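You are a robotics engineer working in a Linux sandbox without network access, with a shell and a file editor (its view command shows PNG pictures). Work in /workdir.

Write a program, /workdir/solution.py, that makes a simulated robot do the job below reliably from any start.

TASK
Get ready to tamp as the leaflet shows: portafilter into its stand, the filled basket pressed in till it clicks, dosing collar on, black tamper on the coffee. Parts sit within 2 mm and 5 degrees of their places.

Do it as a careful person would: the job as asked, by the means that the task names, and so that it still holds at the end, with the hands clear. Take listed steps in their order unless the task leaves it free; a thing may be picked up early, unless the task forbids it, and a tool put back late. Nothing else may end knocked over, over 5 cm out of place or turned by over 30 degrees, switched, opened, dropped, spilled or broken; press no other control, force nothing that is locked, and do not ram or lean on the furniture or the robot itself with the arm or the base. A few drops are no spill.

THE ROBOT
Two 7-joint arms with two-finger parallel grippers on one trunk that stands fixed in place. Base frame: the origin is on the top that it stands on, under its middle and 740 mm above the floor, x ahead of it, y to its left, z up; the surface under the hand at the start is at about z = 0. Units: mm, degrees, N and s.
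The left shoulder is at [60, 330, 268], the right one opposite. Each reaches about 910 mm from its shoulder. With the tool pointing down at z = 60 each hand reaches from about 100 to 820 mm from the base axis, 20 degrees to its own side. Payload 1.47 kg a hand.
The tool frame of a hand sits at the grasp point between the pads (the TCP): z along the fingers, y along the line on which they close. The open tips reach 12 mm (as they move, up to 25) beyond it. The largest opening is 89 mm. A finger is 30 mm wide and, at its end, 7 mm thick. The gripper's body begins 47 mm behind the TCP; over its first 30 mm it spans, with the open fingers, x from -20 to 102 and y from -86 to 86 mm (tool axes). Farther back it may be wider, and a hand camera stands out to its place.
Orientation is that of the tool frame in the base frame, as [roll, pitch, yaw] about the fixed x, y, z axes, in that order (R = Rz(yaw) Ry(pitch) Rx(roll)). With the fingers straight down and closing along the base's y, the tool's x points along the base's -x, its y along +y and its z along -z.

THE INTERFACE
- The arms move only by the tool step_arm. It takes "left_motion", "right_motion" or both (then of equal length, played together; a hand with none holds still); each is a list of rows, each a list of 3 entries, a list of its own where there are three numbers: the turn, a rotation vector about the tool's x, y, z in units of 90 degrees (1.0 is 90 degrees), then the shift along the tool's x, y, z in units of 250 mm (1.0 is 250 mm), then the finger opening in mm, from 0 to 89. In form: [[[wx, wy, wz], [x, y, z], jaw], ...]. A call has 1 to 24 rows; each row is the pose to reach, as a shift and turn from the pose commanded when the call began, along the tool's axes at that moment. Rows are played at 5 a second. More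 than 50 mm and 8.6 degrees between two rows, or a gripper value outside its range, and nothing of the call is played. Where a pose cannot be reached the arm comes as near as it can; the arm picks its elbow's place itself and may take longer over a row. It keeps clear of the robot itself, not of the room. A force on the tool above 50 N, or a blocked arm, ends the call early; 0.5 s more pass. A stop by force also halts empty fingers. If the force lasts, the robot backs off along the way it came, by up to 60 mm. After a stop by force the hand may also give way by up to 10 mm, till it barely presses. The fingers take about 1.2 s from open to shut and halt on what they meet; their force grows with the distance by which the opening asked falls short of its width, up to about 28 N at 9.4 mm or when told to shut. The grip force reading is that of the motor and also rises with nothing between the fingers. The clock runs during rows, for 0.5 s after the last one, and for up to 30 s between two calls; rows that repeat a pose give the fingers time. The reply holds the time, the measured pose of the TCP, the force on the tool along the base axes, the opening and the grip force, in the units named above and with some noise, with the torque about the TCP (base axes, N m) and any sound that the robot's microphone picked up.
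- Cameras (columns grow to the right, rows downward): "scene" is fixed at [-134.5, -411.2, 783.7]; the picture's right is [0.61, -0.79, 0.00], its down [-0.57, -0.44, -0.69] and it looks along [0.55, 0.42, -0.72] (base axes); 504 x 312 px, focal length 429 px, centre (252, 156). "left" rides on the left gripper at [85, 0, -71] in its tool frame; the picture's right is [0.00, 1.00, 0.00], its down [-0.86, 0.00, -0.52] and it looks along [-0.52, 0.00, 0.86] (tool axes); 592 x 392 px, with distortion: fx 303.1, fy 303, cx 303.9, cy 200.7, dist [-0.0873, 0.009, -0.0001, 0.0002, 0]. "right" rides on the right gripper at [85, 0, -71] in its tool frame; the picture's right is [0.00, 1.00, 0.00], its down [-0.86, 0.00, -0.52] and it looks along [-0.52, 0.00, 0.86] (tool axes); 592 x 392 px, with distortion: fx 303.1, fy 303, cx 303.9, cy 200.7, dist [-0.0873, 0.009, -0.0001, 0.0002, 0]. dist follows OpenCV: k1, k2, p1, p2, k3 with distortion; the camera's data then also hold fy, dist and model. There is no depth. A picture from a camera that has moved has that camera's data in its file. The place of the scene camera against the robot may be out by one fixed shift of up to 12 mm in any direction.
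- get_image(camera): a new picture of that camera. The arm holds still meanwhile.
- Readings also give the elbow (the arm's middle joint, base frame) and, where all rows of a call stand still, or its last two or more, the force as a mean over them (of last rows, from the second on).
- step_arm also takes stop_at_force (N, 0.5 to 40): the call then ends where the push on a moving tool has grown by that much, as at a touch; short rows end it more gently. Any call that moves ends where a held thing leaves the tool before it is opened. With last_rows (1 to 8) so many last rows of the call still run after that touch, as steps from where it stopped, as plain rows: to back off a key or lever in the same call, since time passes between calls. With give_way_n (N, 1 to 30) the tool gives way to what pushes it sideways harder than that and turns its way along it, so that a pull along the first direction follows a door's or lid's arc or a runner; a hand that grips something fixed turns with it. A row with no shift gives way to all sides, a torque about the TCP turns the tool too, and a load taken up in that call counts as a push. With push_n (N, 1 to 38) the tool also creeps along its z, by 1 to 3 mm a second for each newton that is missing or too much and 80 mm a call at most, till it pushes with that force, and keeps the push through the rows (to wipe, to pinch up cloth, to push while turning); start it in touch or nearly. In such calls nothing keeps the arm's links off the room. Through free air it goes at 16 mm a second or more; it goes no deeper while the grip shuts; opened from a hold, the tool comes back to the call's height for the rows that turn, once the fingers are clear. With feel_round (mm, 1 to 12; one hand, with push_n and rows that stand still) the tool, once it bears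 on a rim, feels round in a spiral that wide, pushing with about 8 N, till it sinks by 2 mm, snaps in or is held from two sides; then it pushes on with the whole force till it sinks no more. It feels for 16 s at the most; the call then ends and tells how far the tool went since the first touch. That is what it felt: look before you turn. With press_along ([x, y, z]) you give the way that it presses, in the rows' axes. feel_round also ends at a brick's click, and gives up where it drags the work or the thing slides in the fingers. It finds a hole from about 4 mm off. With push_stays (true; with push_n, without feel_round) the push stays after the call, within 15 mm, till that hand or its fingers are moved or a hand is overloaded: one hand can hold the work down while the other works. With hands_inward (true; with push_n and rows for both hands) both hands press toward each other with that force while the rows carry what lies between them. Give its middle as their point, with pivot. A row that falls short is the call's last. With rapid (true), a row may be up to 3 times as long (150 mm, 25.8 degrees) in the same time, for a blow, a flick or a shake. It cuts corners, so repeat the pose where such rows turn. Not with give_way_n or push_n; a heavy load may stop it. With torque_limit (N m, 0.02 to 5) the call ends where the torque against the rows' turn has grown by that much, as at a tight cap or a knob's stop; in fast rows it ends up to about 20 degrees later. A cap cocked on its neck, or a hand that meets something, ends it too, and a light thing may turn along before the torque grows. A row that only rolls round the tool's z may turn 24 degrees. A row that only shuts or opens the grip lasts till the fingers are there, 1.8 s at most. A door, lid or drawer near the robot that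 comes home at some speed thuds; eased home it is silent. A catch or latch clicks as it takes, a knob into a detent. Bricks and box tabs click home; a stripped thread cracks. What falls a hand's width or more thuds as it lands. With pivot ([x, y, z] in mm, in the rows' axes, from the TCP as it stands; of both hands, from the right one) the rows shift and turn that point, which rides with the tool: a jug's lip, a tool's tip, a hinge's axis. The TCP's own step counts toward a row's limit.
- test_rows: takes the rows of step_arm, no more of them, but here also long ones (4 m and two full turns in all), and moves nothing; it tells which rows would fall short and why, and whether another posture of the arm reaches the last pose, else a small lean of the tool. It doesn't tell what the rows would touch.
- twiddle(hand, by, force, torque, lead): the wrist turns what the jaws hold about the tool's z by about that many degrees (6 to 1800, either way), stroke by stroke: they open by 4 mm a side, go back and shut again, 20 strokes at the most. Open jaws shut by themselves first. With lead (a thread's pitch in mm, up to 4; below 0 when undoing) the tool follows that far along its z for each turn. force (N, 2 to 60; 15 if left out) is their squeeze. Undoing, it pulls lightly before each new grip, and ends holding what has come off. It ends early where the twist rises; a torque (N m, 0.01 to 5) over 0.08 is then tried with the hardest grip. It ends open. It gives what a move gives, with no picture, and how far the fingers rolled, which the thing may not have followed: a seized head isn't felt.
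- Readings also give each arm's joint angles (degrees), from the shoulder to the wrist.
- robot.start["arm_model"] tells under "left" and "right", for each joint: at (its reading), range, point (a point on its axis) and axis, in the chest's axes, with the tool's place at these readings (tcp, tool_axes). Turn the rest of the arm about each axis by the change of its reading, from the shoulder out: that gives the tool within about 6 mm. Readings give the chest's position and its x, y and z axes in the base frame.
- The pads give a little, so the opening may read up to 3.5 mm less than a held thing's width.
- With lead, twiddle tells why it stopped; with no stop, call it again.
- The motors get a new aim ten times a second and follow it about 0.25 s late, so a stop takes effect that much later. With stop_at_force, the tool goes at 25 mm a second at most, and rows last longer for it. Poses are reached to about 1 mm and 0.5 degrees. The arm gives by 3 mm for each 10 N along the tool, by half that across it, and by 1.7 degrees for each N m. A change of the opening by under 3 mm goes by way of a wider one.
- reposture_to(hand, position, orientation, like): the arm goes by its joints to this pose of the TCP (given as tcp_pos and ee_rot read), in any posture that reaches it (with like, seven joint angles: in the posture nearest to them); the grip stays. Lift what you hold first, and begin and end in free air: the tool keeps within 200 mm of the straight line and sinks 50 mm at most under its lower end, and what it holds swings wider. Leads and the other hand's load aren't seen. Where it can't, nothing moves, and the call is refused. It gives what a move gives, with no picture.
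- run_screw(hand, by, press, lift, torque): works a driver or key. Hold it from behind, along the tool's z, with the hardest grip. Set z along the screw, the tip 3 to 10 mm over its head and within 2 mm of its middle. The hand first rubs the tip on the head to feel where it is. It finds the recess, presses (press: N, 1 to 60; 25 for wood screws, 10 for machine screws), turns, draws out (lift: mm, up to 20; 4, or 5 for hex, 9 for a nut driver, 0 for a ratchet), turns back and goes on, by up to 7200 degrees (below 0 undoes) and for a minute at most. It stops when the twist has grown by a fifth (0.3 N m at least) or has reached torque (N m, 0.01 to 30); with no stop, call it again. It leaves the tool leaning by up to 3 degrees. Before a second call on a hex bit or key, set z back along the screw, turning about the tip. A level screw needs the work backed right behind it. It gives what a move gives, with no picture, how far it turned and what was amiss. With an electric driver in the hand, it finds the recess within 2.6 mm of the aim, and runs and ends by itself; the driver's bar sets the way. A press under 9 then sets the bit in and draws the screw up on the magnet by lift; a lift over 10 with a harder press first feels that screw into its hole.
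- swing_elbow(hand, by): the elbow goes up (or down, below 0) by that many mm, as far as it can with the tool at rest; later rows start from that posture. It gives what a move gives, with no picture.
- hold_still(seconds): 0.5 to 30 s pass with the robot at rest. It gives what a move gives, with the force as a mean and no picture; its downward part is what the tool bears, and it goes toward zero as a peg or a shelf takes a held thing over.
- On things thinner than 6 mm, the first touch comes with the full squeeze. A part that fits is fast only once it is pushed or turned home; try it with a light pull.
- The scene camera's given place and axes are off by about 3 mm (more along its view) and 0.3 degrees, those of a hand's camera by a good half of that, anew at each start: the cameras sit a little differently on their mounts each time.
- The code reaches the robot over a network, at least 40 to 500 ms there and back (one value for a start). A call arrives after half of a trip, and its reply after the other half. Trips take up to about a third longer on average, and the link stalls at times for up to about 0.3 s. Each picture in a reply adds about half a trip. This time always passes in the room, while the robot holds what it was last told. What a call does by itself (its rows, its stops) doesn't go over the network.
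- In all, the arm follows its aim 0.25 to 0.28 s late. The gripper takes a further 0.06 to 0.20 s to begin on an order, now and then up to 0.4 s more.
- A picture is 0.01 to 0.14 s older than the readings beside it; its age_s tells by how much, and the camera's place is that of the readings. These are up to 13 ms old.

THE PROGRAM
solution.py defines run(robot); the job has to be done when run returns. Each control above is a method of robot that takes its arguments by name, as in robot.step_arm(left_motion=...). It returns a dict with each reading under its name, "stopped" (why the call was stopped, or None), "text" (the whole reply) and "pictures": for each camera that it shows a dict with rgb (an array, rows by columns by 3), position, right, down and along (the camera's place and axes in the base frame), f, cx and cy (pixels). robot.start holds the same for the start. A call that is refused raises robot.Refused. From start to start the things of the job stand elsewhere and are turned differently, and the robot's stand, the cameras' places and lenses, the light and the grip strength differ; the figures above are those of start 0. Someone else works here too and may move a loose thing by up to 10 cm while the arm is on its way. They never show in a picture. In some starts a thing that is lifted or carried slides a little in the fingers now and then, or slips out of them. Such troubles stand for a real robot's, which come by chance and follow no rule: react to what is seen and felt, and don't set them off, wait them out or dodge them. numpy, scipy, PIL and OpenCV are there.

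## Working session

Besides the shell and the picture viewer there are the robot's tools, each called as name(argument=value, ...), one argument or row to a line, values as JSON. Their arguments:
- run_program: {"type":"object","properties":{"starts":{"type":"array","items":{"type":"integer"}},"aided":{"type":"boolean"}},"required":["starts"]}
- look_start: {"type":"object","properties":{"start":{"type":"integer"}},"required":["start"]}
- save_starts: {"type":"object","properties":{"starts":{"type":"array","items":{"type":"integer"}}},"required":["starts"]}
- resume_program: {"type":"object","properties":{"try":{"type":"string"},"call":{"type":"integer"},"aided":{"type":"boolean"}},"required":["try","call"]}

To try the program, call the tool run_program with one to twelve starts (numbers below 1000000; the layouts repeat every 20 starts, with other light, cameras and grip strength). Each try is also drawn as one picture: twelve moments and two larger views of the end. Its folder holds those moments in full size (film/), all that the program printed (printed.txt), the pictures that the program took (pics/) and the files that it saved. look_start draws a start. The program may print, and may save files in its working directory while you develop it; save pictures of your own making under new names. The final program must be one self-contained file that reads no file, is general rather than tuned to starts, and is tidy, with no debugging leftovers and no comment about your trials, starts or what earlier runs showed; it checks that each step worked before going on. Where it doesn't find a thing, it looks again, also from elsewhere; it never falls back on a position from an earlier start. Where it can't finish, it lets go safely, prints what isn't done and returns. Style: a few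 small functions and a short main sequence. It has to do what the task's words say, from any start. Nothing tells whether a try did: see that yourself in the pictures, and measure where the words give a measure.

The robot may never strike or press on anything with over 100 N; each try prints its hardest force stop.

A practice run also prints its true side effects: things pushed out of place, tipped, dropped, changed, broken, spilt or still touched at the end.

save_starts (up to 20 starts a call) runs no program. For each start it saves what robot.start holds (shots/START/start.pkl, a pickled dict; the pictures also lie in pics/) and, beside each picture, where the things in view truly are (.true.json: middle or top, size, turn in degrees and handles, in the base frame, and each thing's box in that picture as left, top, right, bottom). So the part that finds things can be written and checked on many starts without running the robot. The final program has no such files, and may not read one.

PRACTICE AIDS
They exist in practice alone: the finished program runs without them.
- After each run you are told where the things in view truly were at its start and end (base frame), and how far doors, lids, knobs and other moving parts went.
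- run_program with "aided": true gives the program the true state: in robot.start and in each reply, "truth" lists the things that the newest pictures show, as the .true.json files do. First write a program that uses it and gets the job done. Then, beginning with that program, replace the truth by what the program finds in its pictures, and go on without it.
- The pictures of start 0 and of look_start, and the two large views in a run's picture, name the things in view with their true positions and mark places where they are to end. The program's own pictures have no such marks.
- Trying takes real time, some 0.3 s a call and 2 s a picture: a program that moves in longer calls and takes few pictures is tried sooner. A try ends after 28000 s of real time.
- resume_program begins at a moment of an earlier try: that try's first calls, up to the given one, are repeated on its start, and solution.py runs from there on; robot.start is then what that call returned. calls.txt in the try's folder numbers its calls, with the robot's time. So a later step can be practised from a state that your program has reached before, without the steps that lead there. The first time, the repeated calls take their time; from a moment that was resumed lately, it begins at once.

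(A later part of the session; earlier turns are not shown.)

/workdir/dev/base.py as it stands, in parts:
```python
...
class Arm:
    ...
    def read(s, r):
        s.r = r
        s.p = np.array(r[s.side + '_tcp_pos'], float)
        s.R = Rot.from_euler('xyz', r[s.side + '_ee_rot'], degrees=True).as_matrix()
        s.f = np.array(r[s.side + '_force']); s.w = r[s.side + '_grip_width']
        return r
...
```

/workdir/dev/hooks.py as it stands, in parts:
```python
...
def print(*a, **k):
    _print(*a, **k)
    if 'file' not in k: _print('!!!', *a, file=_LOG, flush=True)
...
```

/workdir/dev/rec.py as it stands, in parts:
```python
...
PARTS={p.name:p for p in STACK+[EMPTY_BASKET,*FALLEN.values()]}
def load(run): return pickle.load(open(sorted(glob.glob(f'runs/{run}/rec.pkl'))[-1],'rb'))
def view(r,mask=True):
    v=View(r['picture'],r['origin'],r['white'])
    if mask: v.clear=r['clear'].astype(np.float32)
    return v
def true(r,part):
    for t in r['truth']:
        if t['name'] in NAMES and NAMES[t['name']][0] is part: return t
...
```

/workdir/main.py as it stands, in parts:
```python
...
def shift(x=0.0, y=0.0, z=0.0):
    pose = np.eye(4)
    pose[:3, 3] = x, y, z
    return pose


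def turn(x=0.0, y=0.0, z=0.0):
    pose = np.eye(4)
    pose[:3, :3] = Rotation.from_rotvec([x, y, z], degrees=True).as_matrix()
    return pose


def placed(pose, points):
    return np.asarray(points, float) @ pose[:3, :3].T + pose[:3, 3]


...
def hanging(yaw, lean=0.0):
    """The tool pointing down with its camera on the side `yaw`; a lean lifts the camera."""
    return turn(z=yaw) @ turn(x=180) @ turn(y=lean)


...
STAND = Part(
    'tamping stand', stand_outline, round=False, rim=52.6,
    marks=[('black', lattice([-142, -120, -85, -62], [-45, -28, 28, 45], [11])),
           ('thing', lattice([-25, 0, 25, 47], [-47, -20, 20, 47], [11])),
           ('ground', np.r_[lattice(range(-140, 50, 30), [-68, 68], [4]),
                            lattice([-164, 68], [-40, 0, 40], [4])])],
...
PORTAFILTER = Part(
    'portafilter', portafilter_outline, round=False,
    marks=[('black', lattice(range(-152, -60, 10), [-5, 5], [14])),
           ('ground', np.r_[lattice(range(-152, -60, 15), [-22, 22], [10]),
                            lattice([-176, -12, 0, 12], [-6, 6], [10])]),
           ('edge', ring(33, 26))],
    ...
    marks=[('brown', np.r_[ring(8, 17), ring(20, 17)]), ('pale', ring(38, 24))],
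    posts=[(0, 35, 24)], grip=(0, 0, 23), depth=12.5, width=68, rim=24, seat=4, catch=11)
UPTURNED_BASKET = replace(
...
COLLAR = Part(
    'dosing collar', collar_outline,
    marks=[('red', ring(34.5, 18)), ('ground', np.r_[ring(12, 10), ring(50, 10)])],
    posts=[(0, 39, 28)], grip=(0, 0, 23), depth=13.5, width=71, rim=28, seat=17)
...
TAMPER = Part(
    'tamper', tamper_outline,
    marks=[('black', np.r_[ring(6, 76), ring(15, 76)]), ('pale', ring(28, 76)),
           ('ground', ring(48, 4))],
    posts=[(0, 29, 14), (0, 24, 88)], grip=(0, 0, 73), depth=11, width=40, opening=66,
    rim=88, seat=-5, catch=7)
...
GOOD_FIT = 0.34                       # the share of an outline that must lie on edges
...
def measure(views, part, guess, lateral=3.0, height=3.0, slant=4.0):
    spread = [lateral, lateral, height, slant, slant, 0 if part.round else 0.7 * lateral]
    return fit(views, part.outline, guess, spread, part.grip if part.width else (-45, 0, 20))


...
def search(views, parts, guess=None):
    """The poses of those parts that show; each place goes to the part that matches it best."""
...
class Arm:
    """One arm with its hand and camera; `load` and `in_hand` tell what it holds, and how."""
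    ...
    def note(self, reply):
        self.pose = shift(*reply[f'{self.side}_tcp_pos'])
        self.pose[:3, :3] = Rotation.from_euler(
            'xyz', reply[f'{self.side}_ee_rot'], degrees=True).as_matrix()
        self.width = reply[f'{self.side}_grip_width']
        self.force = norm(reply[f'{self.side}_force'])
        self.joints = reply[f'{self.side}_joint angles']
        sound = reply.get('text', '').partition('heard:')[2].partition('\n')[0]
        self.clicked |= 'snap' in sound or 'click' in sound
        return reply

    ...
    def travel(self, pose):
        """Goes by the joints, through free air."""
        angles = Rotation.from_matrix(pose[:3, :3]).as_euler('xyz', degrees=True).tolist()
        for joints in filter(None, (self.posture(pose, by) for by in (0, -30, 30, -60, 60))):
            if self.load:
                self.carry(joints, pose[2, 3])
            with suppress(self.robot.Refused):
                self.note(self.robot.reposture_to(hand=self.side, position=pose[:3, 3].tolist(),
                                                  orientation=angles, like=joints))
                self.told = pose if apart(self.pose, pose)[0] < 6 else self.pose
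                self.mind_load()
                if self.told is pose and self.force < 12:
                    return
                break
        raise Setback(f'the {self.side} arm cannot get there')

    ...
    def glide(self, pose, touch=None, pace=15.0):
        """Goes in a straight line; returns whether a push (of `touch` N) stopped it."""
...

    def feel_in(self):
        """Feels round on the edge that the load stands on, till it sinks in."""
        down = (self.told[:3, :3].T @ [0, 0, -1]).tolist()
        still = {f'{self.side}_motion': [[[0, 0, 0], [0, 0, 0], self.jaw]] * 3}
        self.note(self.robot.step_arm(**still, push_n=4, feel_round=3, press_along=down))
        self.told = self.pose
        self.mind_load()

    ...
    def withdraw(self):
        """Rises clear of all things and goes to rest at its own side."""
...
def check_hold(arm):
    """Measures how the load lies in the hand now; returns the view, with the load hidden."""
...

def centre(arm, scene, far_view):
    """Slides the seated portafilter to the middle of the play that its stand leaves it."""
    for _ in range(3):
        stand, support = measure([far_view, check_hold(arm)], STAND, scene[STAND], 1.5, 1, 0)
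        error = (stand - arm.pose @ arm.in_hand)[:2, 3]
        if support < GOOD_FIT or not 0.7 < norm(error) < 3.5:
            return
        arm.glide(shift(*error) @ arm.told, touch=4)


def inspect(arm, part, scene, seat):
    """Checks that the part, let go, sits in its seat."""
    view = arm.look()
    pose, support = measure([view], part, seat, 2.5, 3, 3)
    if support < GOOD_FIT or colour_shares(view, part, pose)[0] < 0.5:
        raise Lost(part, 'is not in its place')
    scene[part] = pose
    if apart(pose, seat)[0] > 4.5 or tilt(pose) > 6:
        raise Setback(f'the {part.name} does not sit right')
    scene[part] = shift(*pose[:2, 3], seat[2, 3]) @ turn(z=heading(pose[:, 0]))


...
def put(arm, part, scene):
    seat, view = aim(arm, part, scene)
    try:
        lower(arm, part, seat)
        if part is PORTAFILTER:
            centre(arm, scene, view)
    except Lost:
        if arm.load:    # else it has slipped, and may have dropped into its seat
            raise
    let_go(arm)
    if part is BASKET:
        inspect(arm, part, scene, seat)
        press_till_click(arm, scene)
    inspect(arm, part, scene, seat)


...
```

```bash
cd /workdir && cat > dev/t_off.py <<'E'
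import sys; sys.path.insert(0,'dev')
from rec import *
from multiprocessing import Pool
def one(run):
    R=load(run); out={}; T={}
    for i,r in enumerate(R):
        for t in r['truth']: T[t['name']]=t
        for f in r['fits']:
            if f['who']=='inspect' and f['sup']>.34:
                s=T['tamping stand']; F=shift(*s['centre'][:2])@turn(z=s['yaw']+90)@shift(47.7); v=view(r)
                part=PARTS[f['part']]; t=true(r,part)
                if t is None: continue
                c=placed(shift(*t['centre'])@turn(z=t['yaw']+90),[65.3 if part is PORTAFILTER else 0,0,0])
                S,sup=measure([v],STAND,F,1.5,1,0)
                top=placed(f['pose'],[0,0,part.rim if part is not TAMPER else 44])
                out[part.name[:4]]=(*placed(inv(F),c)[:2],*placed(inv(S),top)[:2],*placed(inv(F),S[:3,3])[:2],sup)
    return out
runs=sorted(r[5:] for a in sys.argv[1:] for r in glob.glob('runs/'+a))
with Pool() as P: O=P.map(one,runs)
for k in ('port','fill','dosi','tamp'):
    E=np.array([o[k] for o in O if k in o])
    print(k,len(E),'truth mean',E[:,:2].mean(0),'rms',np.sqrt((E[:,:2]**2).mean(0)).round(2).tolist(),'vision mean',E[:,2:4].mean(0),'rms',np.sqrt((E[:,2:4]**2).mean(0)).round(2).tolist(),'common',np.sqrt(abs((E[:,:2]*E[:,2:4]).mean(0))).round(2).tolist(),'diff sd',(E[:,:2]-E[:,2:4]).std(0).round(2).tolist(),f'stand sup {E[:,6].min():.2f}')
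for run,o in list(zip(runs,O))[-12:]: print(run[-2:],' | '.join(f"{k} {v[0]:+.1f} {v[1]:+.1f} / {v[2]:+.1f} {v[3]:+.1f}" for k,v in o.items()))
E
python3 dev/t_off.py '023_*' '025_*' '029_*'
```

```text
port 36 truth mean [-0.1  0.3] rms [0.74, 0.87] vision mean [0.3 0.2] rms [0.76, 0.58] common [0.6, 0.61] diff sd [0.48, 0.59] stand sup 0.53
fill 35 truth mean [-0.   0.3] rms [0.6, 0.92] vision mean [0.3 0.4] rms [0.89, 0.96] common [0.63, 0.81] diff sd [0.54, 0.68] stand sup 0.35
dosi 35 truth mean [0.1 0.4] rms [0.95, 1.19] vision mean [0.3 0.3] rms [1.3, 1.01] common [0.77, 0.96] diff sd [1.17, 0.78] stand sup 0.34
tamp 35 truth mean [-0.   0.3] rms [0.94, 1.37] vision mean [0.  0.4] rms [0.98, 1.11] common [0.9, 1.12] diff sd [0.47, 0.78] stand sup 0.33
76 port +0.1 +0.8 / -0.1 +0.2 | fill -0.4 +1.2 / +0.0 +0.7 | dosi -0.4 +1.2 / -0.1 +0.4 | tamp -0.4 +1.2 / +0.3 +1.2
77 port +1.6 +0.4 / +1.7 -0.1 | fill -0.7 +1.2 / -0.4 +0.9 | dosi -0.7 +2.2 / -0.6 +1.4 | tamp -0.7 +2.2 / -0.4 +1.6
78 port +0.6 -0.3 / +1.3 -0.1 | fill -0.7 -0.2 / -0.1 +0.9 | dosi -1.7 +1.8 / -0.0 +3.4 | tamp -0.7 +1.8 / +0.0 +1.9
79 port -0.4 +2.3 / -0.1 +1.2 | fill -0.1 +2.2 / +0.2 +2.2 | dosi +0.9 +2.1 / +1.2 +1.5 | tamp +1.0 +3.1 / +0.3 +2.3
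80 port -0.6 -0.5 / -0.4 -0.9 | fill -0.8 -0.1 / -0.3 -0.5 | dosi -0.8 -0.1 / +0.4 -0.6 | tamp -0.8 -0.1 / -1.3 -0.2
81 port -0.4 -0.5 / +0.7 -0.1 | fill +0.3 +0.2 / +0.7 -0.1 | dosi +0.3 -0.8 / +1.3 -1.1 | tamp -0.7 -1.8 / -0.3 -0.8
82 port +0.1 +1.1 / +0.4 +0.3 | fill -0.2 +1.3 / +0.2 +0.5 | dosi +0.6 +0.1 / +0.4 +0.7 | tamp +0.6 +0.1 / +0.7 +0.3
83 port +0.5 -1.4 / +0.5 -0.8 | fill +0.3 +0.3 / +0.2 +0.2 | dosi +0.3 -0.7 / +0.2 -0.1 | tamp -0.8 -2.6 / -1.7 -1.0
84 port -1.6 +0.7 / -1.1 +1.2 | fill -0.3 -0.2 / -0.3 +0.2 | dosi -1.3 -0.3 / -0.7 +0.3 | tamp -1.3 -0.3 / -0.6 -0.6
85 port -0.5 +0.1 / +0.4 -0.6 | fill +0.4 +0.5 / +0.9 +0.2 | dosi +0.4 +1.5 / +0.2 +0.9 | tamp -0.6 +1.5 / -0.5 +2.4
86 port +0.6 +0.7 / +0.3 +0.8 | fill +0.4 +1.3 / +0.3 +1.3 | dosi +0.4 +1.3 / +0.3 +0.7 | tamp +1.3 +0.3 / +0.7 +0.2
87 port +0.1 -0.1 / +0.3 -0.8 | fill +0.3 -0.8 / +0.4 -0.5 | dosi -0.6 -0.6 / -0.1 -0.7 | tamp +0.1 -1.8 / -0.6 -0.9
```

```bash
cd /workdir && python3 - <<'E'
import sys; sys.path.insert(0,'dev')
from rec import *
from collections import defaultdict
S=defaultdict(list)
for run in sorted(r[5:] for r in glob.glob('runs/02[359]_*')):
    R=load(run); L={int(l.split()[0]):l for l in open(f'runs/{run}/log.txt') if l[0].isdigit()}
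    import re
    for i,r in enumerate(R[:-2]):
        F=[f for f in r['fits'] if f['who']=='aim' and f['sup']>.34]
        if not F or not R[i+1]['fits']: continue
        held=r['fits'][0]; seat=F[0]['pose']; n=R[i+1]
        tool=n['pose']; pred=tool@inv(r['pose'])@held['pose']   # where the part is by readings, old in_hand
        track=(pred-seat)[:2,3]; now=(n['fits'][0]['pose']-seat)[:2,3]
        P=[np.array(eval(re.search(r'\[[^\]]*\]',L[c])[0])) for c in (n['call']+1,n['call']+2)]
        want=tool[:2,3]-now
        S[held['part']].append((*track,*now,*(P[0][:2]-want),*(P[1][:2]-want)))
for k,E in S.items():
    E=np.array(E); f=lambda a:np.sqrt((E[:,a:a+2]**2).mean(0)).round(2).tolist()
    print(k,len(E),'track at entry',f(0),'after remeasure',f(2),'after correction',f(4),'at stop',f(6),'corr entry/corrected',np.corrcoef(E[:,0:2].ravel(),E[:,4:6].ravel())[0,1].round(2),'corr corrected/stop',np.corrcoef(E[:,4:6].ravel(),E[:,6:8].ravel())[0,1].round(2))
print(np.array(S['dosing collar'])[-10:])
E
```

```text
portafilter 36 track at entry [0.54, 0.59] after remeasure [1.36, 0.65] after correction [1.1, 0.71] at stop [0.8, 0.68] corr entry/corrected 0.4 corr corrected/stop 0.65
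filled basket 37 track at entry [0.52, 0.64] after remeasure [0.62, 0.82] after correction [0.53, 0.67] at stop [0.29, 0.5] corr entry/corrected 0.77 corr corrected/stop 0.26
dosing collar 35 track at entry [0.63, 0.68] after remeasure [0.72, 0.78] after correction [0.79, 0.64] at stop [0.72, 0.44] corr entry/corrected 0.6 corr corrected/stop 0.56
tamper 35 track at entry [0.59, 0.72] after remeasure [0.74, 0.81] after correction [0.79, 1.0] at stop [0.72, 0.87] corr entry/corrected 0.56 corr corrected/stop 0.66
[[-1.2 -1.  -1.1 -1.   0.1 -0.3  0.8  0.5]
 [ 0.5 -0.4  0.9 -0.6  1.  -0.6  0.2 -0.5]
 [ 1.   0.   1.   0.   1.   0.  -0.2  0.4]
 [-0.8  1.8 -0.8  1.7 -0.8  1.8  0.5  1. ]
 [-0.4 -0.3 -0.4 -0.4 -0.5 -0.4  0.4  0.1]
 [ 0.6 -0.8  0.6 -0.8  0.6 -0.8  0.3 -0.4]
 [ 0.9 -0.8  0.7 -1.   0.7 -1.   0.5  0.4]
 [ 0.3 -0.5  0.3 -0.5  0.3 -0.5 -0.7  0.5]
 [ 0.7 -0.1  0.6 -0.1  0.6 -0.1  0.2 -0.3]
 [ 0.6 -0.2  0.5 -0.3  0.5 -0.2 -0.1  0.1]]
```

```bash
cd /workdir && cat > dev/e7.py <<'E'

def run(robot):
    arms=[Arm(robot,'left'),Arm(robot,'right')]
    for a in arms: a.withdraw()
    arm=arms[1]; rng=np.random.default_rng(1); E={k:[] for k in range(4)}; steps=[]
    for n in range(10):
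        P=shift(rng.uniform(240,390),rng.uniform(-60,60),200)@hanging(rng.uniform(-90,100),rng.uniform(-15,15))
        for s in range(4):
            arm.travel(shift(z=60)@P@shift(-55))
            arm.glide(shift(z=25)@P,touch=6)
            err=lambda:(P-arm.pose)[:2,3]
            if s==3:
                arm.glide(shift(z=8)@P,touch=6); e1=err()
                for k in range(4): arm.glide(shift(*err(),-2)@arm.told)
            else:
                arm.glide(P,touch=6); e1=err()
            if s==1: arm.glide(shift(*err())@arm.told)
            if s==2:
                seq=[]
                for k in range(8):
                    seq.append(round(float(norm(err())),2))
                    if norm(err())<.25: break
                    arm.glide(shift(*err())@arm.told)
                steps.append(seq)
            e2=err()
            arm.glide(shift(z=-8)@arm.told,touch=2.5,pace=1.2); e3=err()
            arm.glide(shift(z=-15)@arm.told,touch=2.5,pace=1.2)
            E[s].append([norm(e) for e in (e1,e2,e3,err())])
    for s in E: print(s,np.sqrt((np.array(E[s])**2).mean(0)).round(2),np.array(E[s]).max(0).round(2))
    for s in steps: print(s)
E
cat main.py dev/e7.py > solution.py; python3 -c "import solution"
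```

```text
(no output)
```

run_program(
  starts=[0],
  aided=true,
)

```text
start 0: the program ran to its end; ended at 617 s after 308 calls; force stops 0; side effects: none; picture: runs/030_start0/film.png
truly, at the start (base frame, mm): tamping stand middle [353.0, 9.0, 28.0], turned -101.0 degrees; bottomless portafilter middle [325.0, 278.0, 21.0], turned -81.0 degrees; dosing collar middle [426.0, -137.0, 22.0], turned 150.0 degrees; black tamper middle [385.0, -313.0, 49.0], turned 158.0 degrees; filled coffee basket middle [260.0, -238.0, 20.0], turned -66.0 degrees; tamping fittings board middle [340.0, -190.0, 4.0], turned -90.0 degrees; empty filter basket middle [280.0, -138.0, 20.0], turned -90.0 degrees; tamping leaflet middle [598.0, 1.0, 133.0], turned -92.0 degrees; tamping parts board middle [340.0, 210.0, 4.0], turned -90.0 degrees
truly, at the end (base frame, mm): tamping stand middle [353.0, 9.0, 28.0], turned -101.0 degrees; bottomless portafilter middle [325.0, 278.0, 21.0], turned -81.0 degrees; dosing collar middle [426.0, -137.0, 22.0], turned 150.0 degrees; black tamper middle [385.0, -313.0, 49.0], turned 158.0 degrees; filled coffee basket middle [260.0, -238.0, 20.0], turned -66.0 degrees; empty filter basket middle [280.0, -138.0, 20.0], turned -90.0 degrees; tamping fittings board middle [340.0, -190.0, 4.0], turned -90.0 degrees; tamping parts board middle [340.0, 210.0, 4.0], turned -90.0 degrees; green t-shirt middle [252.0, 633.0, 44.0], its own corners (two of the hem, then the upper outer ends) [[244.0, 727.0, 4.0], [271.0, 623.0, 2.0], [123.0, 714.0, 12.0], [312.0, 702.0, 1.0]], the middle of its top edge [220.0, 523.0, 4.0], 12% lying open; tamping leaflet middle [598.0, 1.0, 133.0], turned -92.0 degrees
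0 [0.9  0.9  0.7  0.61] [1.86 1.86 0.98 1.23]
1 [0.91 0.59 0.88 0.99] [1.52 1.16 1.59 1.99]
2 [0.82 0.68 0.96 0.66] [1.33 1.42 1.44 1.14]
3 [0.9  0.53 0.65 0.82] [1.51 1.06 1.35 1.27]
[0.66, 0.43, 0.36, 1.2, 0.41, 0.36, 0.36, 1.08]
[0.33, 0.25]
[0.81, 0.67, 0.71, 0.6, 0.66, 0.97, 0.53, 0.45]
[0.71, 1.02, 0.71, 0.71, 0.71, 0.96, 0.77, 0.79]
[1.11, 1.22, 0.39, 0.96, 0.25, 0.17]
[0.35, 0.57, 0.56, 0.46, 0.96, 0.65, 0.51, 0.43]
[0.76, 0.86, 0.72, 1.39, 0.58, 1.25, 0.53, 0.45]
[1.33, 0.82, 0.81, 0.81, 0.9, 0.82, 0.7, 0.8]
[0.56, 0.1]
[1.0, 0.17]
```

```bash
cd /workdir && python3 - <<'E'
s=open('main.py').read()
def rep(a,b,n=1):
    global s
    assert s.count(a)==n,(a,s.count(a)); s=s.replace(a,b)
rep("rim=24, seat=4, catch=11)","rim=24, seat=4, catch=13)")
rep("self.force = norm(reply[f'{self.side}_force'])","self.force = np.array(reply[f'{self.side}_force'])")
rep("if self.told is pose and self.force < 12:","if self.told is pose and norm(self.force) < 12:")
rep('''    def feel_in(self):''','''    def creep(self, way):
        """Edges sideways by `way`; the joints move in small jerks, so it goes by the readings."""
        target = self.pose[:2, 3] + way
        for near_enough in np.linspace(0.25, 0.7, 10):
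            error = target - self.pose[:2, 3]
            if norm(error) < near_enough or norm(self.force[:2]) > 8:
                return
            self.glide(shift(*0.7 * error) @ self.told)

    def feel_in(self):''')
a=s.index('def centre('); b=s.index('def inspect(')
s=s[:a]+'''def centre(arm, scene, far_view):
    """Slides the seated load, and all parts under it, within their play onto the stand's axis."""
    for _ in range(3):
        stand, support = measure([far_view, check_hold(arm)], STAND, scene[STAND], 1.5, 1, 0)
        error = (stand - arm.pose @ arm.in_hand)[:2, 3]
        if support < GOOD_FIT or not 0.55 < norm(error) < 3.5:
            return
        arm.creep(error)


'''+s[b:]
rep("""        if part is PORTAFILTER:
            centre(arm, scene, view)
""","""        centre(arm, scene, view)
""")
open('main.py','w').write(s)
E
cat > dev/t_cen.py <<'E'
import sys; sys.path.insert(0,'dev')
from rec import *
from multiprocessing import Pool
def one(run):
    R=load(run); out=[]; far=None
    for i,r in enumerate(R):
        if any(f['who']=='aim' for f in r['fits']): far=i
        if any(f['who']=='inspect' for f in r['fits']) and far is not None:
            n=R[i-1]; F=[f for f in n['fits'] if f['who']=='check_hold']
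            if not F: continue
            part=PARTS[F[0]['part']]; t=true(n,part); s=true(n,STAND) or true(R[far],STAND)
            if t is None or s is None: continue
            T=shift(*s['centre'][:2])@turn(z=s['yaw']+90)@shift(47.7)
            c=placed(shift(*t['centre'])@turn(z=t['yaw']+90),[65.3 if part is PORTAFILTER else 0,0,0])
            x=n['pose'][:3,0]*[1,1,0]; x/=norm(x); A=np.array([x,np.cross([0,0,1],x)])
            S=[measure(vs,STAND,T@shift(.7,.7),1.5,1,0) for vs in ([view(R[far]),view(n)],[view(R[far])],[view(n)])]
            row=[part.name,*A@(F[0]['pose'][:3,3]-c),*np.concatenate([A@(p-T)[:3,3] for p,_ in S]),S[0][1]]
            if part is TAMPER:
                tc=true(n,COLLAR); p,sup=measure([view(n)],COLLAR,shift(*tc['centre'])@shift(.7,.7,-14),1.5,1,0)
                out.append(['collar under tamper',*A@(p[:3,3]-tc['centre']),*row[3:-1],sup])
            out.append(row); far=None
    return out
with Pool() as P: O=sum(P.map(one,sorted(r[5:] for a in sys.argv[1:] for r in glob.glob('runs/'+a))),[])
for k in sorted({o[0] for o in O}):
    E=np.array([o[1:] for o in O if o[0]==k]); f=lambda X:f'{X[:,0].mean():+.2f}±{X[:,0].std():.2f} {X[:,1].mean():+.2f}±{X[:,1].std():.2f}'
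    print(f'{k[:14]:14s}',len(E),'part',f(E[:,:2]),'| rel both',f(E[:,:2]-E[:,2:4]),'| far',f(E[:,:2]-E[:,4:6]),'| near',f(E[:,:2]-E[:,6:8]),f'sup min {E[:,8].min():.2f} mean {E[:,8].mean():.2f}')
E
python3 dev/t_cen.py '023_*' '025_*' '029_*'
```

```text
collar under t 35 part -0.09±0.28 +0.31±0.34 | rel both -0.07±0.55 +0.21±0.45 | far -0.17±0.65 +0.06±0.58 | near +0.37±0.85 +0.12±0.46 sup min 0.28 mean 0.36
dosing collar  35 part +0.41±0.70 -0.01±0.30 | rel both +0.50±0.84 -0.08±0.54 | far +0.40±0.85 -0.15±0.60 | near +0.98±0.91 -0.12±0.59 sup min 0.33 mean 0.44
filled basket  35 part +0.12±1.22 +0.04±0.34 | rel both +0.04±1.30 -0.22±0.48 | far -0.02±1.25 -0.27±0.53 | near +0.42±1.25 -0.16±0.49 sup min 0.33 mean 0.44
portafilter    36 part +0.35±0.49 -0.05±0.58 | rel both +0.04±0.58 -0.33±0.67 | far +0.11±0.60 -0.49±0.75 | near -0.36±0.49 -0.75±0.58 sup min 0.35 mean 0.48
tamper         35 part +0.09±0.84 +0.08±0.46 | rel both +0.11±0.89 -0.02±0.61 | far +0.01±0.94 -0.17±0.69 | near +0.55±1.05 -0.10±0.62 sup min 0.36 mean 0.45
```

```bash
cd /workdir && wc -l main.py && sed -n 1,330p main.py
```

```text
975 main.py
"""Gets ready to tamp: portafilter into its stand, filled basket, dosing collar, tamper.

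Parts are found in the hand cameras' pictures, by colour first and then by their outlines.
Each part is measured again in the hand and is set down by touch. Lengths are in mm, angles
in degrees, and a pose is a 4 x 4 matrix. A part's origin is the middle of its foot.
"""
from contextlib import suppress
from dataclasses import dataclass, replace
from itertools import product
from typing import Callable

import cv2
import numpy as np
from numpy.linalg import inv, norm
from scipy.interpolate import PchipInterpolator
from scipy.ndimage import grey_dilation
from scipy.optimize import least_squares
from scipy.spatial.transform import Rotation


class Setback(Exception):
    """A step did not work; it may be tried again."""


class Lost(Setback):
    """A part is not where it was thought to be."""

    def __init__(self, part, why='is not where it was expected'):
        super().__init__(f'the {part.name} {why}')
        self.part = part


# ---------------------------------------------------------------- geometry

def shift(x=0.0, y=0.0, z=0.0):
    pose = np.eye(4)
    pose[:3, 3] = x, y, z
    return pose


def turn(x=0.0, y=0.0, z=0.0):
    pose = np.eye(4)
    pose[:3, :3] = Rotation.from_rotvec([x, y, z], degrees=True).as_matrix()
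    return pose


def placed(pose, points):
    return np.asarray(points, float) @ pose[:3, :3].T + pose[:3, 3]


def turn_of(pose):
    return Rotation.from_matrix(pose[:3, :3]).as_rotvec(degrees=True)


def apart(pose, other):
    """The distance between two poses, and the angle."""
    change = inv(pose) @ other
    return norm(change[:3, 3]), norm(turn_of(change))


def heading(vector):
    return np.degrees(np.arctan2(vector[1], vector[0]))


def tilt(pose):
    return np.degrees(np.arccos(np.clip(pose[2, 2], -1, 1)))


def wrapped(angle):
    return (angle + 180) % 360 - 180


def hanging(yaw, lean=0.0):
    """The tool pointing down with its camera on the side `yaw`; a lean lifts the camera."""
    return turn(z=yaw) @ turn(x=180) @ turn(y=lean)


def ring(radius, z, middle=0.0, half=180.0):
    angles = np.radians(middle + np.linspace(-half, half, int(half / 3) + 1))
    return np.c_[radius * np.cos(angles), radius * np.sin(angles), np.full(len(angles), z)]


def line(start, end, pitch=4.0):
    return np.linspace(start, end, int(norm(np.subtract(end, start)) / pitch) + 2)


def lattice(xs, ys, zs):
    return np.array(list(product(xs, ys, zs)), float)


def flanks(profile, eye):
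    """The two silhouettes, seen from `eye`, of a body turned about z from (radius, z) pairs."""
    radius, z = np.array(profile, float).T
    shape = PchipInterpolator(z, radius)
    z = np.linspace(z[0], z[-1], 600)
    cosine = (shape(z) + shape(z, 1) * (eye[2] - z)) / max(norm(eye[:2]), 1.0)
    angle = np.arccos(np.where(abs(cosine) < 1, cosine, np.nan))
    side = np.c_[shape(z) * np.cos(angle), shape(z) * np.sin(angle), z]
    length = np.nancumsum(norm(np.diff(side, axis=0), axis=1))
    keep = (np.diff(length // 2, prepend=-1) > 0) | np.isnan(angle[1:])
    return [placed(turn(z=heading(eye)), side[1:][keep] * [1, sign, 1]) for sign in (1, -1)]


# ---------------------------------------------------------------- the parts

def stand_outline(eye):
    corners = np.array([[-150.5, -55, 0], [54.7, -55, 0], [54.7, 55, 0], [-150.5, 55, 0]])
    curves = [ring(43.7, 52.6, half=135), ring(38.3, 52.7, half=135)]
    for a, b in zip(corners, np.roll(corners, -1, axis=0)):
        faces_eye = np.cross(b - a, eye - a)[2] < 0
        curves.append(line(a, b, 6.0) + [0, 0, 0 if faces_eye else 11.5])
    return curves


def portafilter_outline(eye):
    handle = shift(z=13.5) @ turn(y=-90)
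    sides = flanks([(10.3, 57), (11.4, 75), (12.4, 95), (12.4, 157)], placed(inv(handle), eye))
    neck = flanks([(6.6, 39), (6.6, 54)], placed(inv(handle), eye))
    return [ring(34.4, 26), ring(31.85, 26), ring(31.2, 0, heading(-eye), 70),
            *(placed(handle, side) for side in sides + neck)]


def basket_outline(eye):
    return [ring(34.4, 23.9), ring(29.2, 23.8), ring(29.4, 3.3, heading(eye), 55)]


def upturned_basket_outline(eye):
    return [ring(26.2, 24), ring(29.4, 20.7, heading(-eye), 60), ring(34.4, 0.5, heading(eye), 90),
            ring(30, 1.2, heading(eye), 60)]


def collar_outline(eye):
    return [ring(36.4, 28), ring(33.4, 28), ring(38.3, 0.5, heading(eye), 70),
            ring(29.8, 6.5, heading(-eye), 70)]


def upturned_collar_outline(eye):
    return [ring(38.3, 28), ring(29.8, 21.3, heading(eye), 110), ring(36.4, 0, heading(eye), 55),
            ring(33.4, 0, heading(-eye), 45)]


def tamper_outline(eye):
    knob = [(12.3, 17), (11.4, 37), (13.8, 52), (19.9, 65), (20.2, 70), (20.2, 79), (19, 81.7),
            (14, 85.8), (8, 88)]
    curves = [ring(28.6, 5.5, heading(eye), 130), ring(28.6, 0, heading(eye), 60),
              ring(12.3, 17, heading(eye), 80), *flanks(knob, eye)]
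    for points in curves:
        sight = points - eye
        from_knob = norm(np.cross(sight, eye - [0, 0, 73]), axis=1) / norm(sight, axis=1)
        points[(from_knob < 20) & (points[:, 2] < 60)] = np.nan
    return curves


def toppled_tamper_outline(eye):
    lying = shift(z=20.7) @ turn(y=-96.5) @ shift(z=-73)
    return [placed(lying, curve) for curve in tamper_outline(placed(inv(lying), eye))]


@dataclass(eq=False)
class Part:
    name: str
    outline: Callable      # the edges that show from an eye in the part's frame
    marks: list            # (colour, points at one height that have it)
    posts: list            # (x, radius, top) of upright cylinders that cover it
    round: bool = True
    grip: tuple = (0, 0, 0)    # the point between the pads
    angles: tuple = (range(0, 360, 15), range(-28, 17, 4), [0])    # the tool's yaw, lean, roll
    depth: float = 0.0     # how far that point lies beyond the TCP
    width: float = 0.0     # the opening that it is held with
    opening: float = 89.0  # the opening that goes round it
    rim: float = 0.0       # the height of the rim that takes the next part
    seat: float = 0.0      # the height of its foot over the foot of the part below
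    catch: float = 3.0     # stopped higher than this above its seat, it stands on an edge


STAND = Part(
    'tamping stand', stand_outline, round=False, rim=52.6,
    marks=[('black', lattice([-142, -120, -85, -62], [-45, -28, 28, 45], [11])),
           ('thing', lattice([-25, 0, 25, 47], [-47, -20, 20, 47], [11])),
           ('ground', np.r_[lattice(range(-140, 50, 30), [-68, 68], [4]),
                            lattice([-164, 68], [-40, 0, 40], [4])])],
    posts=[(0, 46, 53), (-105, 24, 56), (0, 72, 12), (-50, 60, 12), (-100, 72, 12)])
PORTAFILTER = Part(
    'portafilter', portafilter_outline, round=False,
    marks=[('black', lattice(range(-152, -60, 10), [-5, 5], [14])),
           ('ground', np.r_[lattice(range(-152, -60, 15), [-22, 22], [10]),
                            lattice([-176, -12, 0, 12], [-6, 6], [10])]),
           ('edge', ring(33, 26))],
    posts=[(0, 42, 26), *((x, 15, 26) for x in range(-150, -40, 20))],
    grip=(-72, 0, 13.5), angles=([0], range(-12, 21, 4), range(-24, 25, 6)),
    depth=14.5, width=24, opening=50, rim=26, seat=40, catch=5)
BASKET = Part(
    'filled basket', basket_outline,
    marks=[('brown', np.r_[ring(8, 17), ring(20, 17)]), ('pale', ring(38, 24))],
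    posts=[(0, 35, 24)], grip=(0, 0, 23), depth=12.5, width=68, rim=24, seat=4, catch=13)
UPTURNED_BASKET = replace(
    BASKET, name='upturned basket', outline=upturned_basket_outline,
    marks=[('plain', np.r_[ring(10, 24), ring(16, 24)]), ('edge', ring(26.5, 24)),
           ('ground', ring(48, 10))], grip=(0, 0, 17), width=59)
EMPTY_BASKET = Part(
    'empty basket', basket_outline,
    marks=[('pale', ring(8, 8)), ('thing', ring(20, 8)), ('edge', ring(32, 24)),
           ('ground', ring(48, 10))],
    posts=[(0, 35, 24)])
COLLAR = Part(
    'dosing collar', collar_outline,
    marks=[('red', ring(34.5, 18)), ('ground', np.r_[ring(12, 10), ring(50, 10)])],
    posts=[(0, 39, 28)], grip=(0, 0, 23), depth=13.5, width=71, rim=28, seat=17)
UPTURNED_COLLAR = replace(
    COLLAR, name='upturned collar', outline=upturned_collar_outline, width=76)
TAMPER = Part(
    'tamper', tamper_outline,
    marks=[('black', np.r_[ring(6, 76), ring(15, 76)]), ('pale', ring(28, 76)),
           ('ground', ring(48, 4))],
    posts=[(0, 29, 14), (0, 24, 88)], grip=(0, 0, 73), depth=11, width=40, opening=66,
    rim=88, seat=-5, catch=7)
TOPPLED_TAMPER = Part(
    'toppled tamper', toppled_tamper_outline, round=False,
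    marks=[('black', np.r_[lattice([-8, 0, 8], [-11, 0, 11], [21]),
                           lattice([20, 30, 40], [-4, 4], [21])]),
           ('ground', np.r_[lattice([-20, 0, 20, 35], [-34, 34], [12]),
                            lattice([-34, 104], [-12, 0, 12], [12])]),
           ('edge', lattice([70], range(-24, 25, 8), [29]))],
    posts=[(0, 21, 41), (50, 35, 58)], grip=(0, 0, 20.7),
    angles=([0, 180], range(-24, 25, 6), range(-18, 19, 6)), depth=12, width=40, opening=66)
STACK = [STAND, PORTAFILTER, BASKET, COLLAR, TAMPER]
FALLEN = {BASKET: UPTURNED_BASKET, COLLAR: UPTURNED_COLLAR, TAMPER: TOPPLED_TAMPER}


def forms(part):
    """The part itself, and how else it may lie after a fall."""
    return next((pair for pair in FALLEN.items() if part in pair), [part])


# ---------------------------------------------------------------- seeing

CELL = 4.0
TABLE = np.stack(np.meshgrid(np.arange(-60, 600, CELL), np.arange(-700, 700, CELL), [4.0],
                             indexing='ij'), -1)[:, :, 0]
ACROSS = np.arange(-32, 32.1, 0.5)    # pixels searched across each edge
GOOD_FIT = 0.34                       # the share of an outline that must lie on edges
SLANTS = [turn(), *(turn(z=yaw) @ turn(x=12) @ turn(z=-yaw) for yaw in range(0, 360, 72))]


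def ramp(values, zero, one):
    return np.clip((values - zero) / (one - zero), 0, 1)


class View:
    """A hand camera's picture, with colours relative to those of the table."""

    def __init__(self, picture, origin, table_colour):
        self.picture, self.origin = picture, origin
        self.axes = np.array([picture['right'], picture['down'], picture['along']])
        rgb = cv2.GaussianBlur(picture['rgb'].astype(np.float32), (0, 0), 0.8) + 2
        rgb = rgb / table_colour.astype(np.float32)
        self.slopes = [cv2.Sobel(rgb, -1, *order) / 8 for order in ((1, 0), (0, 1))]
        self.clear = np.ones(rgb.shape[:2], np.float32)
        light, redness = rgb.mean(2), rgb[..., 0] / rgb[..., 1]
        pale, red = ramp(light, 0.44, 0.58), ramp(redness, 1.45, 1.8)
        warm, grey = ramp(redness, 1.1, 1.25), ramp(abs(redness - 0.945), 0.04, 0.02)
        ground = pale * (1 - grey) * (1 - warm)
        edge = cv2.dilate(ramp(norm(np.dstack(self.slopes), axis=2), 0.03, 0.12), np.ones((3, 3)))
        self.colours = {
            'pale': pale, 'red': cv2.dilate(red, np.ones((2, 2))),
            'black': (1 - pale) * (1 - warm), 'brown': (1 - pale) * warm * (1 - red),
            'ground': ground, 'thing': 1 - ground, 'edge': edge, 'plain': pale * (1 - edge)}

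    def pixels(self, points):
        ray = (points - self.origin) @ self.axes.T
        flat = ray[..., :2] / np.maximum(ray[..., 2:], 1.0)
        k1, k2 = self.picture['dist'][:2]
        square = np.minimum((flat ** 2).sum(-1, keepdims=True), 2.5)
        flat = flat * (1 + k1 * square + k2 * square ** 2)
        lens = self.picture
        return flat * [lens['f'], lens['fy']] + [lens['cx'], lens['cy']]

    @staticmethod
    def sample(image, pixels):
        return cv2.remap(image, pixels.astype(np.float32), None, cv2.INTER_LINEAR)

    def hide(self, points):
        """Leaves out of all searches what lies behind the hull of these points."""
        cv2.fillConvexPoly(self.clear, cv2.convexHull(self.pixels(points).astype(np.int32)), 0)

    def edges_near(self, segments):
        """For each segment, the edges along its normal: their strengths, and that normal."""
        ends = self.pixels(segments)
        along = ends[:, 1] - ends[:, 0]
        along /= norm(along, axis=1, keepdims=True) + 1e-9
        normal = along[:, ::-1] * [1, -1]
        path = ends.mean(1)[:, None] + ACROSS[:, None] * normal[:, None]
        slope = np.stack([self.sample(image, path) for image in self.slopes], -1)
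        across, aslant = (norm(np.einsum('nscd,nd->nsc', slope, way), axis=2)
                          for way in (normal, along))
        peak = (across >= np.roll(across, 1, 1)) & (across > np.roll(across, -1, 1))
        contrast = np.maximum(across - aslant - 0.005, 0) * peak * self.sample(self.clear, path)
        return contrast / (contrast + 0.02), normal


def evidence(view, outline, pose_of, step):
    """The edges near an outline, and how far each change of its pose moves it toward them."""
    curves = outline(placed(inv(pose_of(step)), view.origin))
    segments = np.concatenate([np.stack([c[:-1], c[1:]], 1) for c in curves])
    segments = segments[np.isfinite(segments).all((1, 2))]
    strength, normal = view.edges_near(placed(pose_of(step), segments))
    here, *moved = (view.pixels(placed(pose_of(step + change), segments.mean(1)))
                    for change in np.r_[np.zeros((1, 6)), 0.1 * np.eye(6)])
    rates = np.stack([10 * ((there - here) * normal).sum(1) for there in moved], 1)
    seen = view.sample(view.clear, here[None])[0] > 0.99
    return strength[seen], rates[seen], seen


def fit(views, outline, guess, spread, pivot=(0, 0, 0)):
    """The pose near `guess` that lays an outline on edges, and the share of it that does.

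    `spread` is the doubt about x, y, z and the turns about them. The search samples poses,
    keeps the best ones and narrows in on them while it sharpens the edges.
    """
    centre, spread = placed(guess, pivot), np.array(spread, float) + 1e-3

    def pose_of(step):
        return shift(*centre + step[:3]) @ turn(*step[3:]) @ shift(*-centre) @ guess

    random = np.random.default_rng(0)
    step, doubt = np.zeros(6), np.diag(spread ** 2)
    for blur in (3.0, 2.0, 1.4, 1.0, 0.8, 0.8):
        found = [evidence(view, outline, pose_of, step) for view in views]
        strength, rates, seen = (np.concatenate(each) for each in zip(*found))
        if seen.mean() < 0.3:
```

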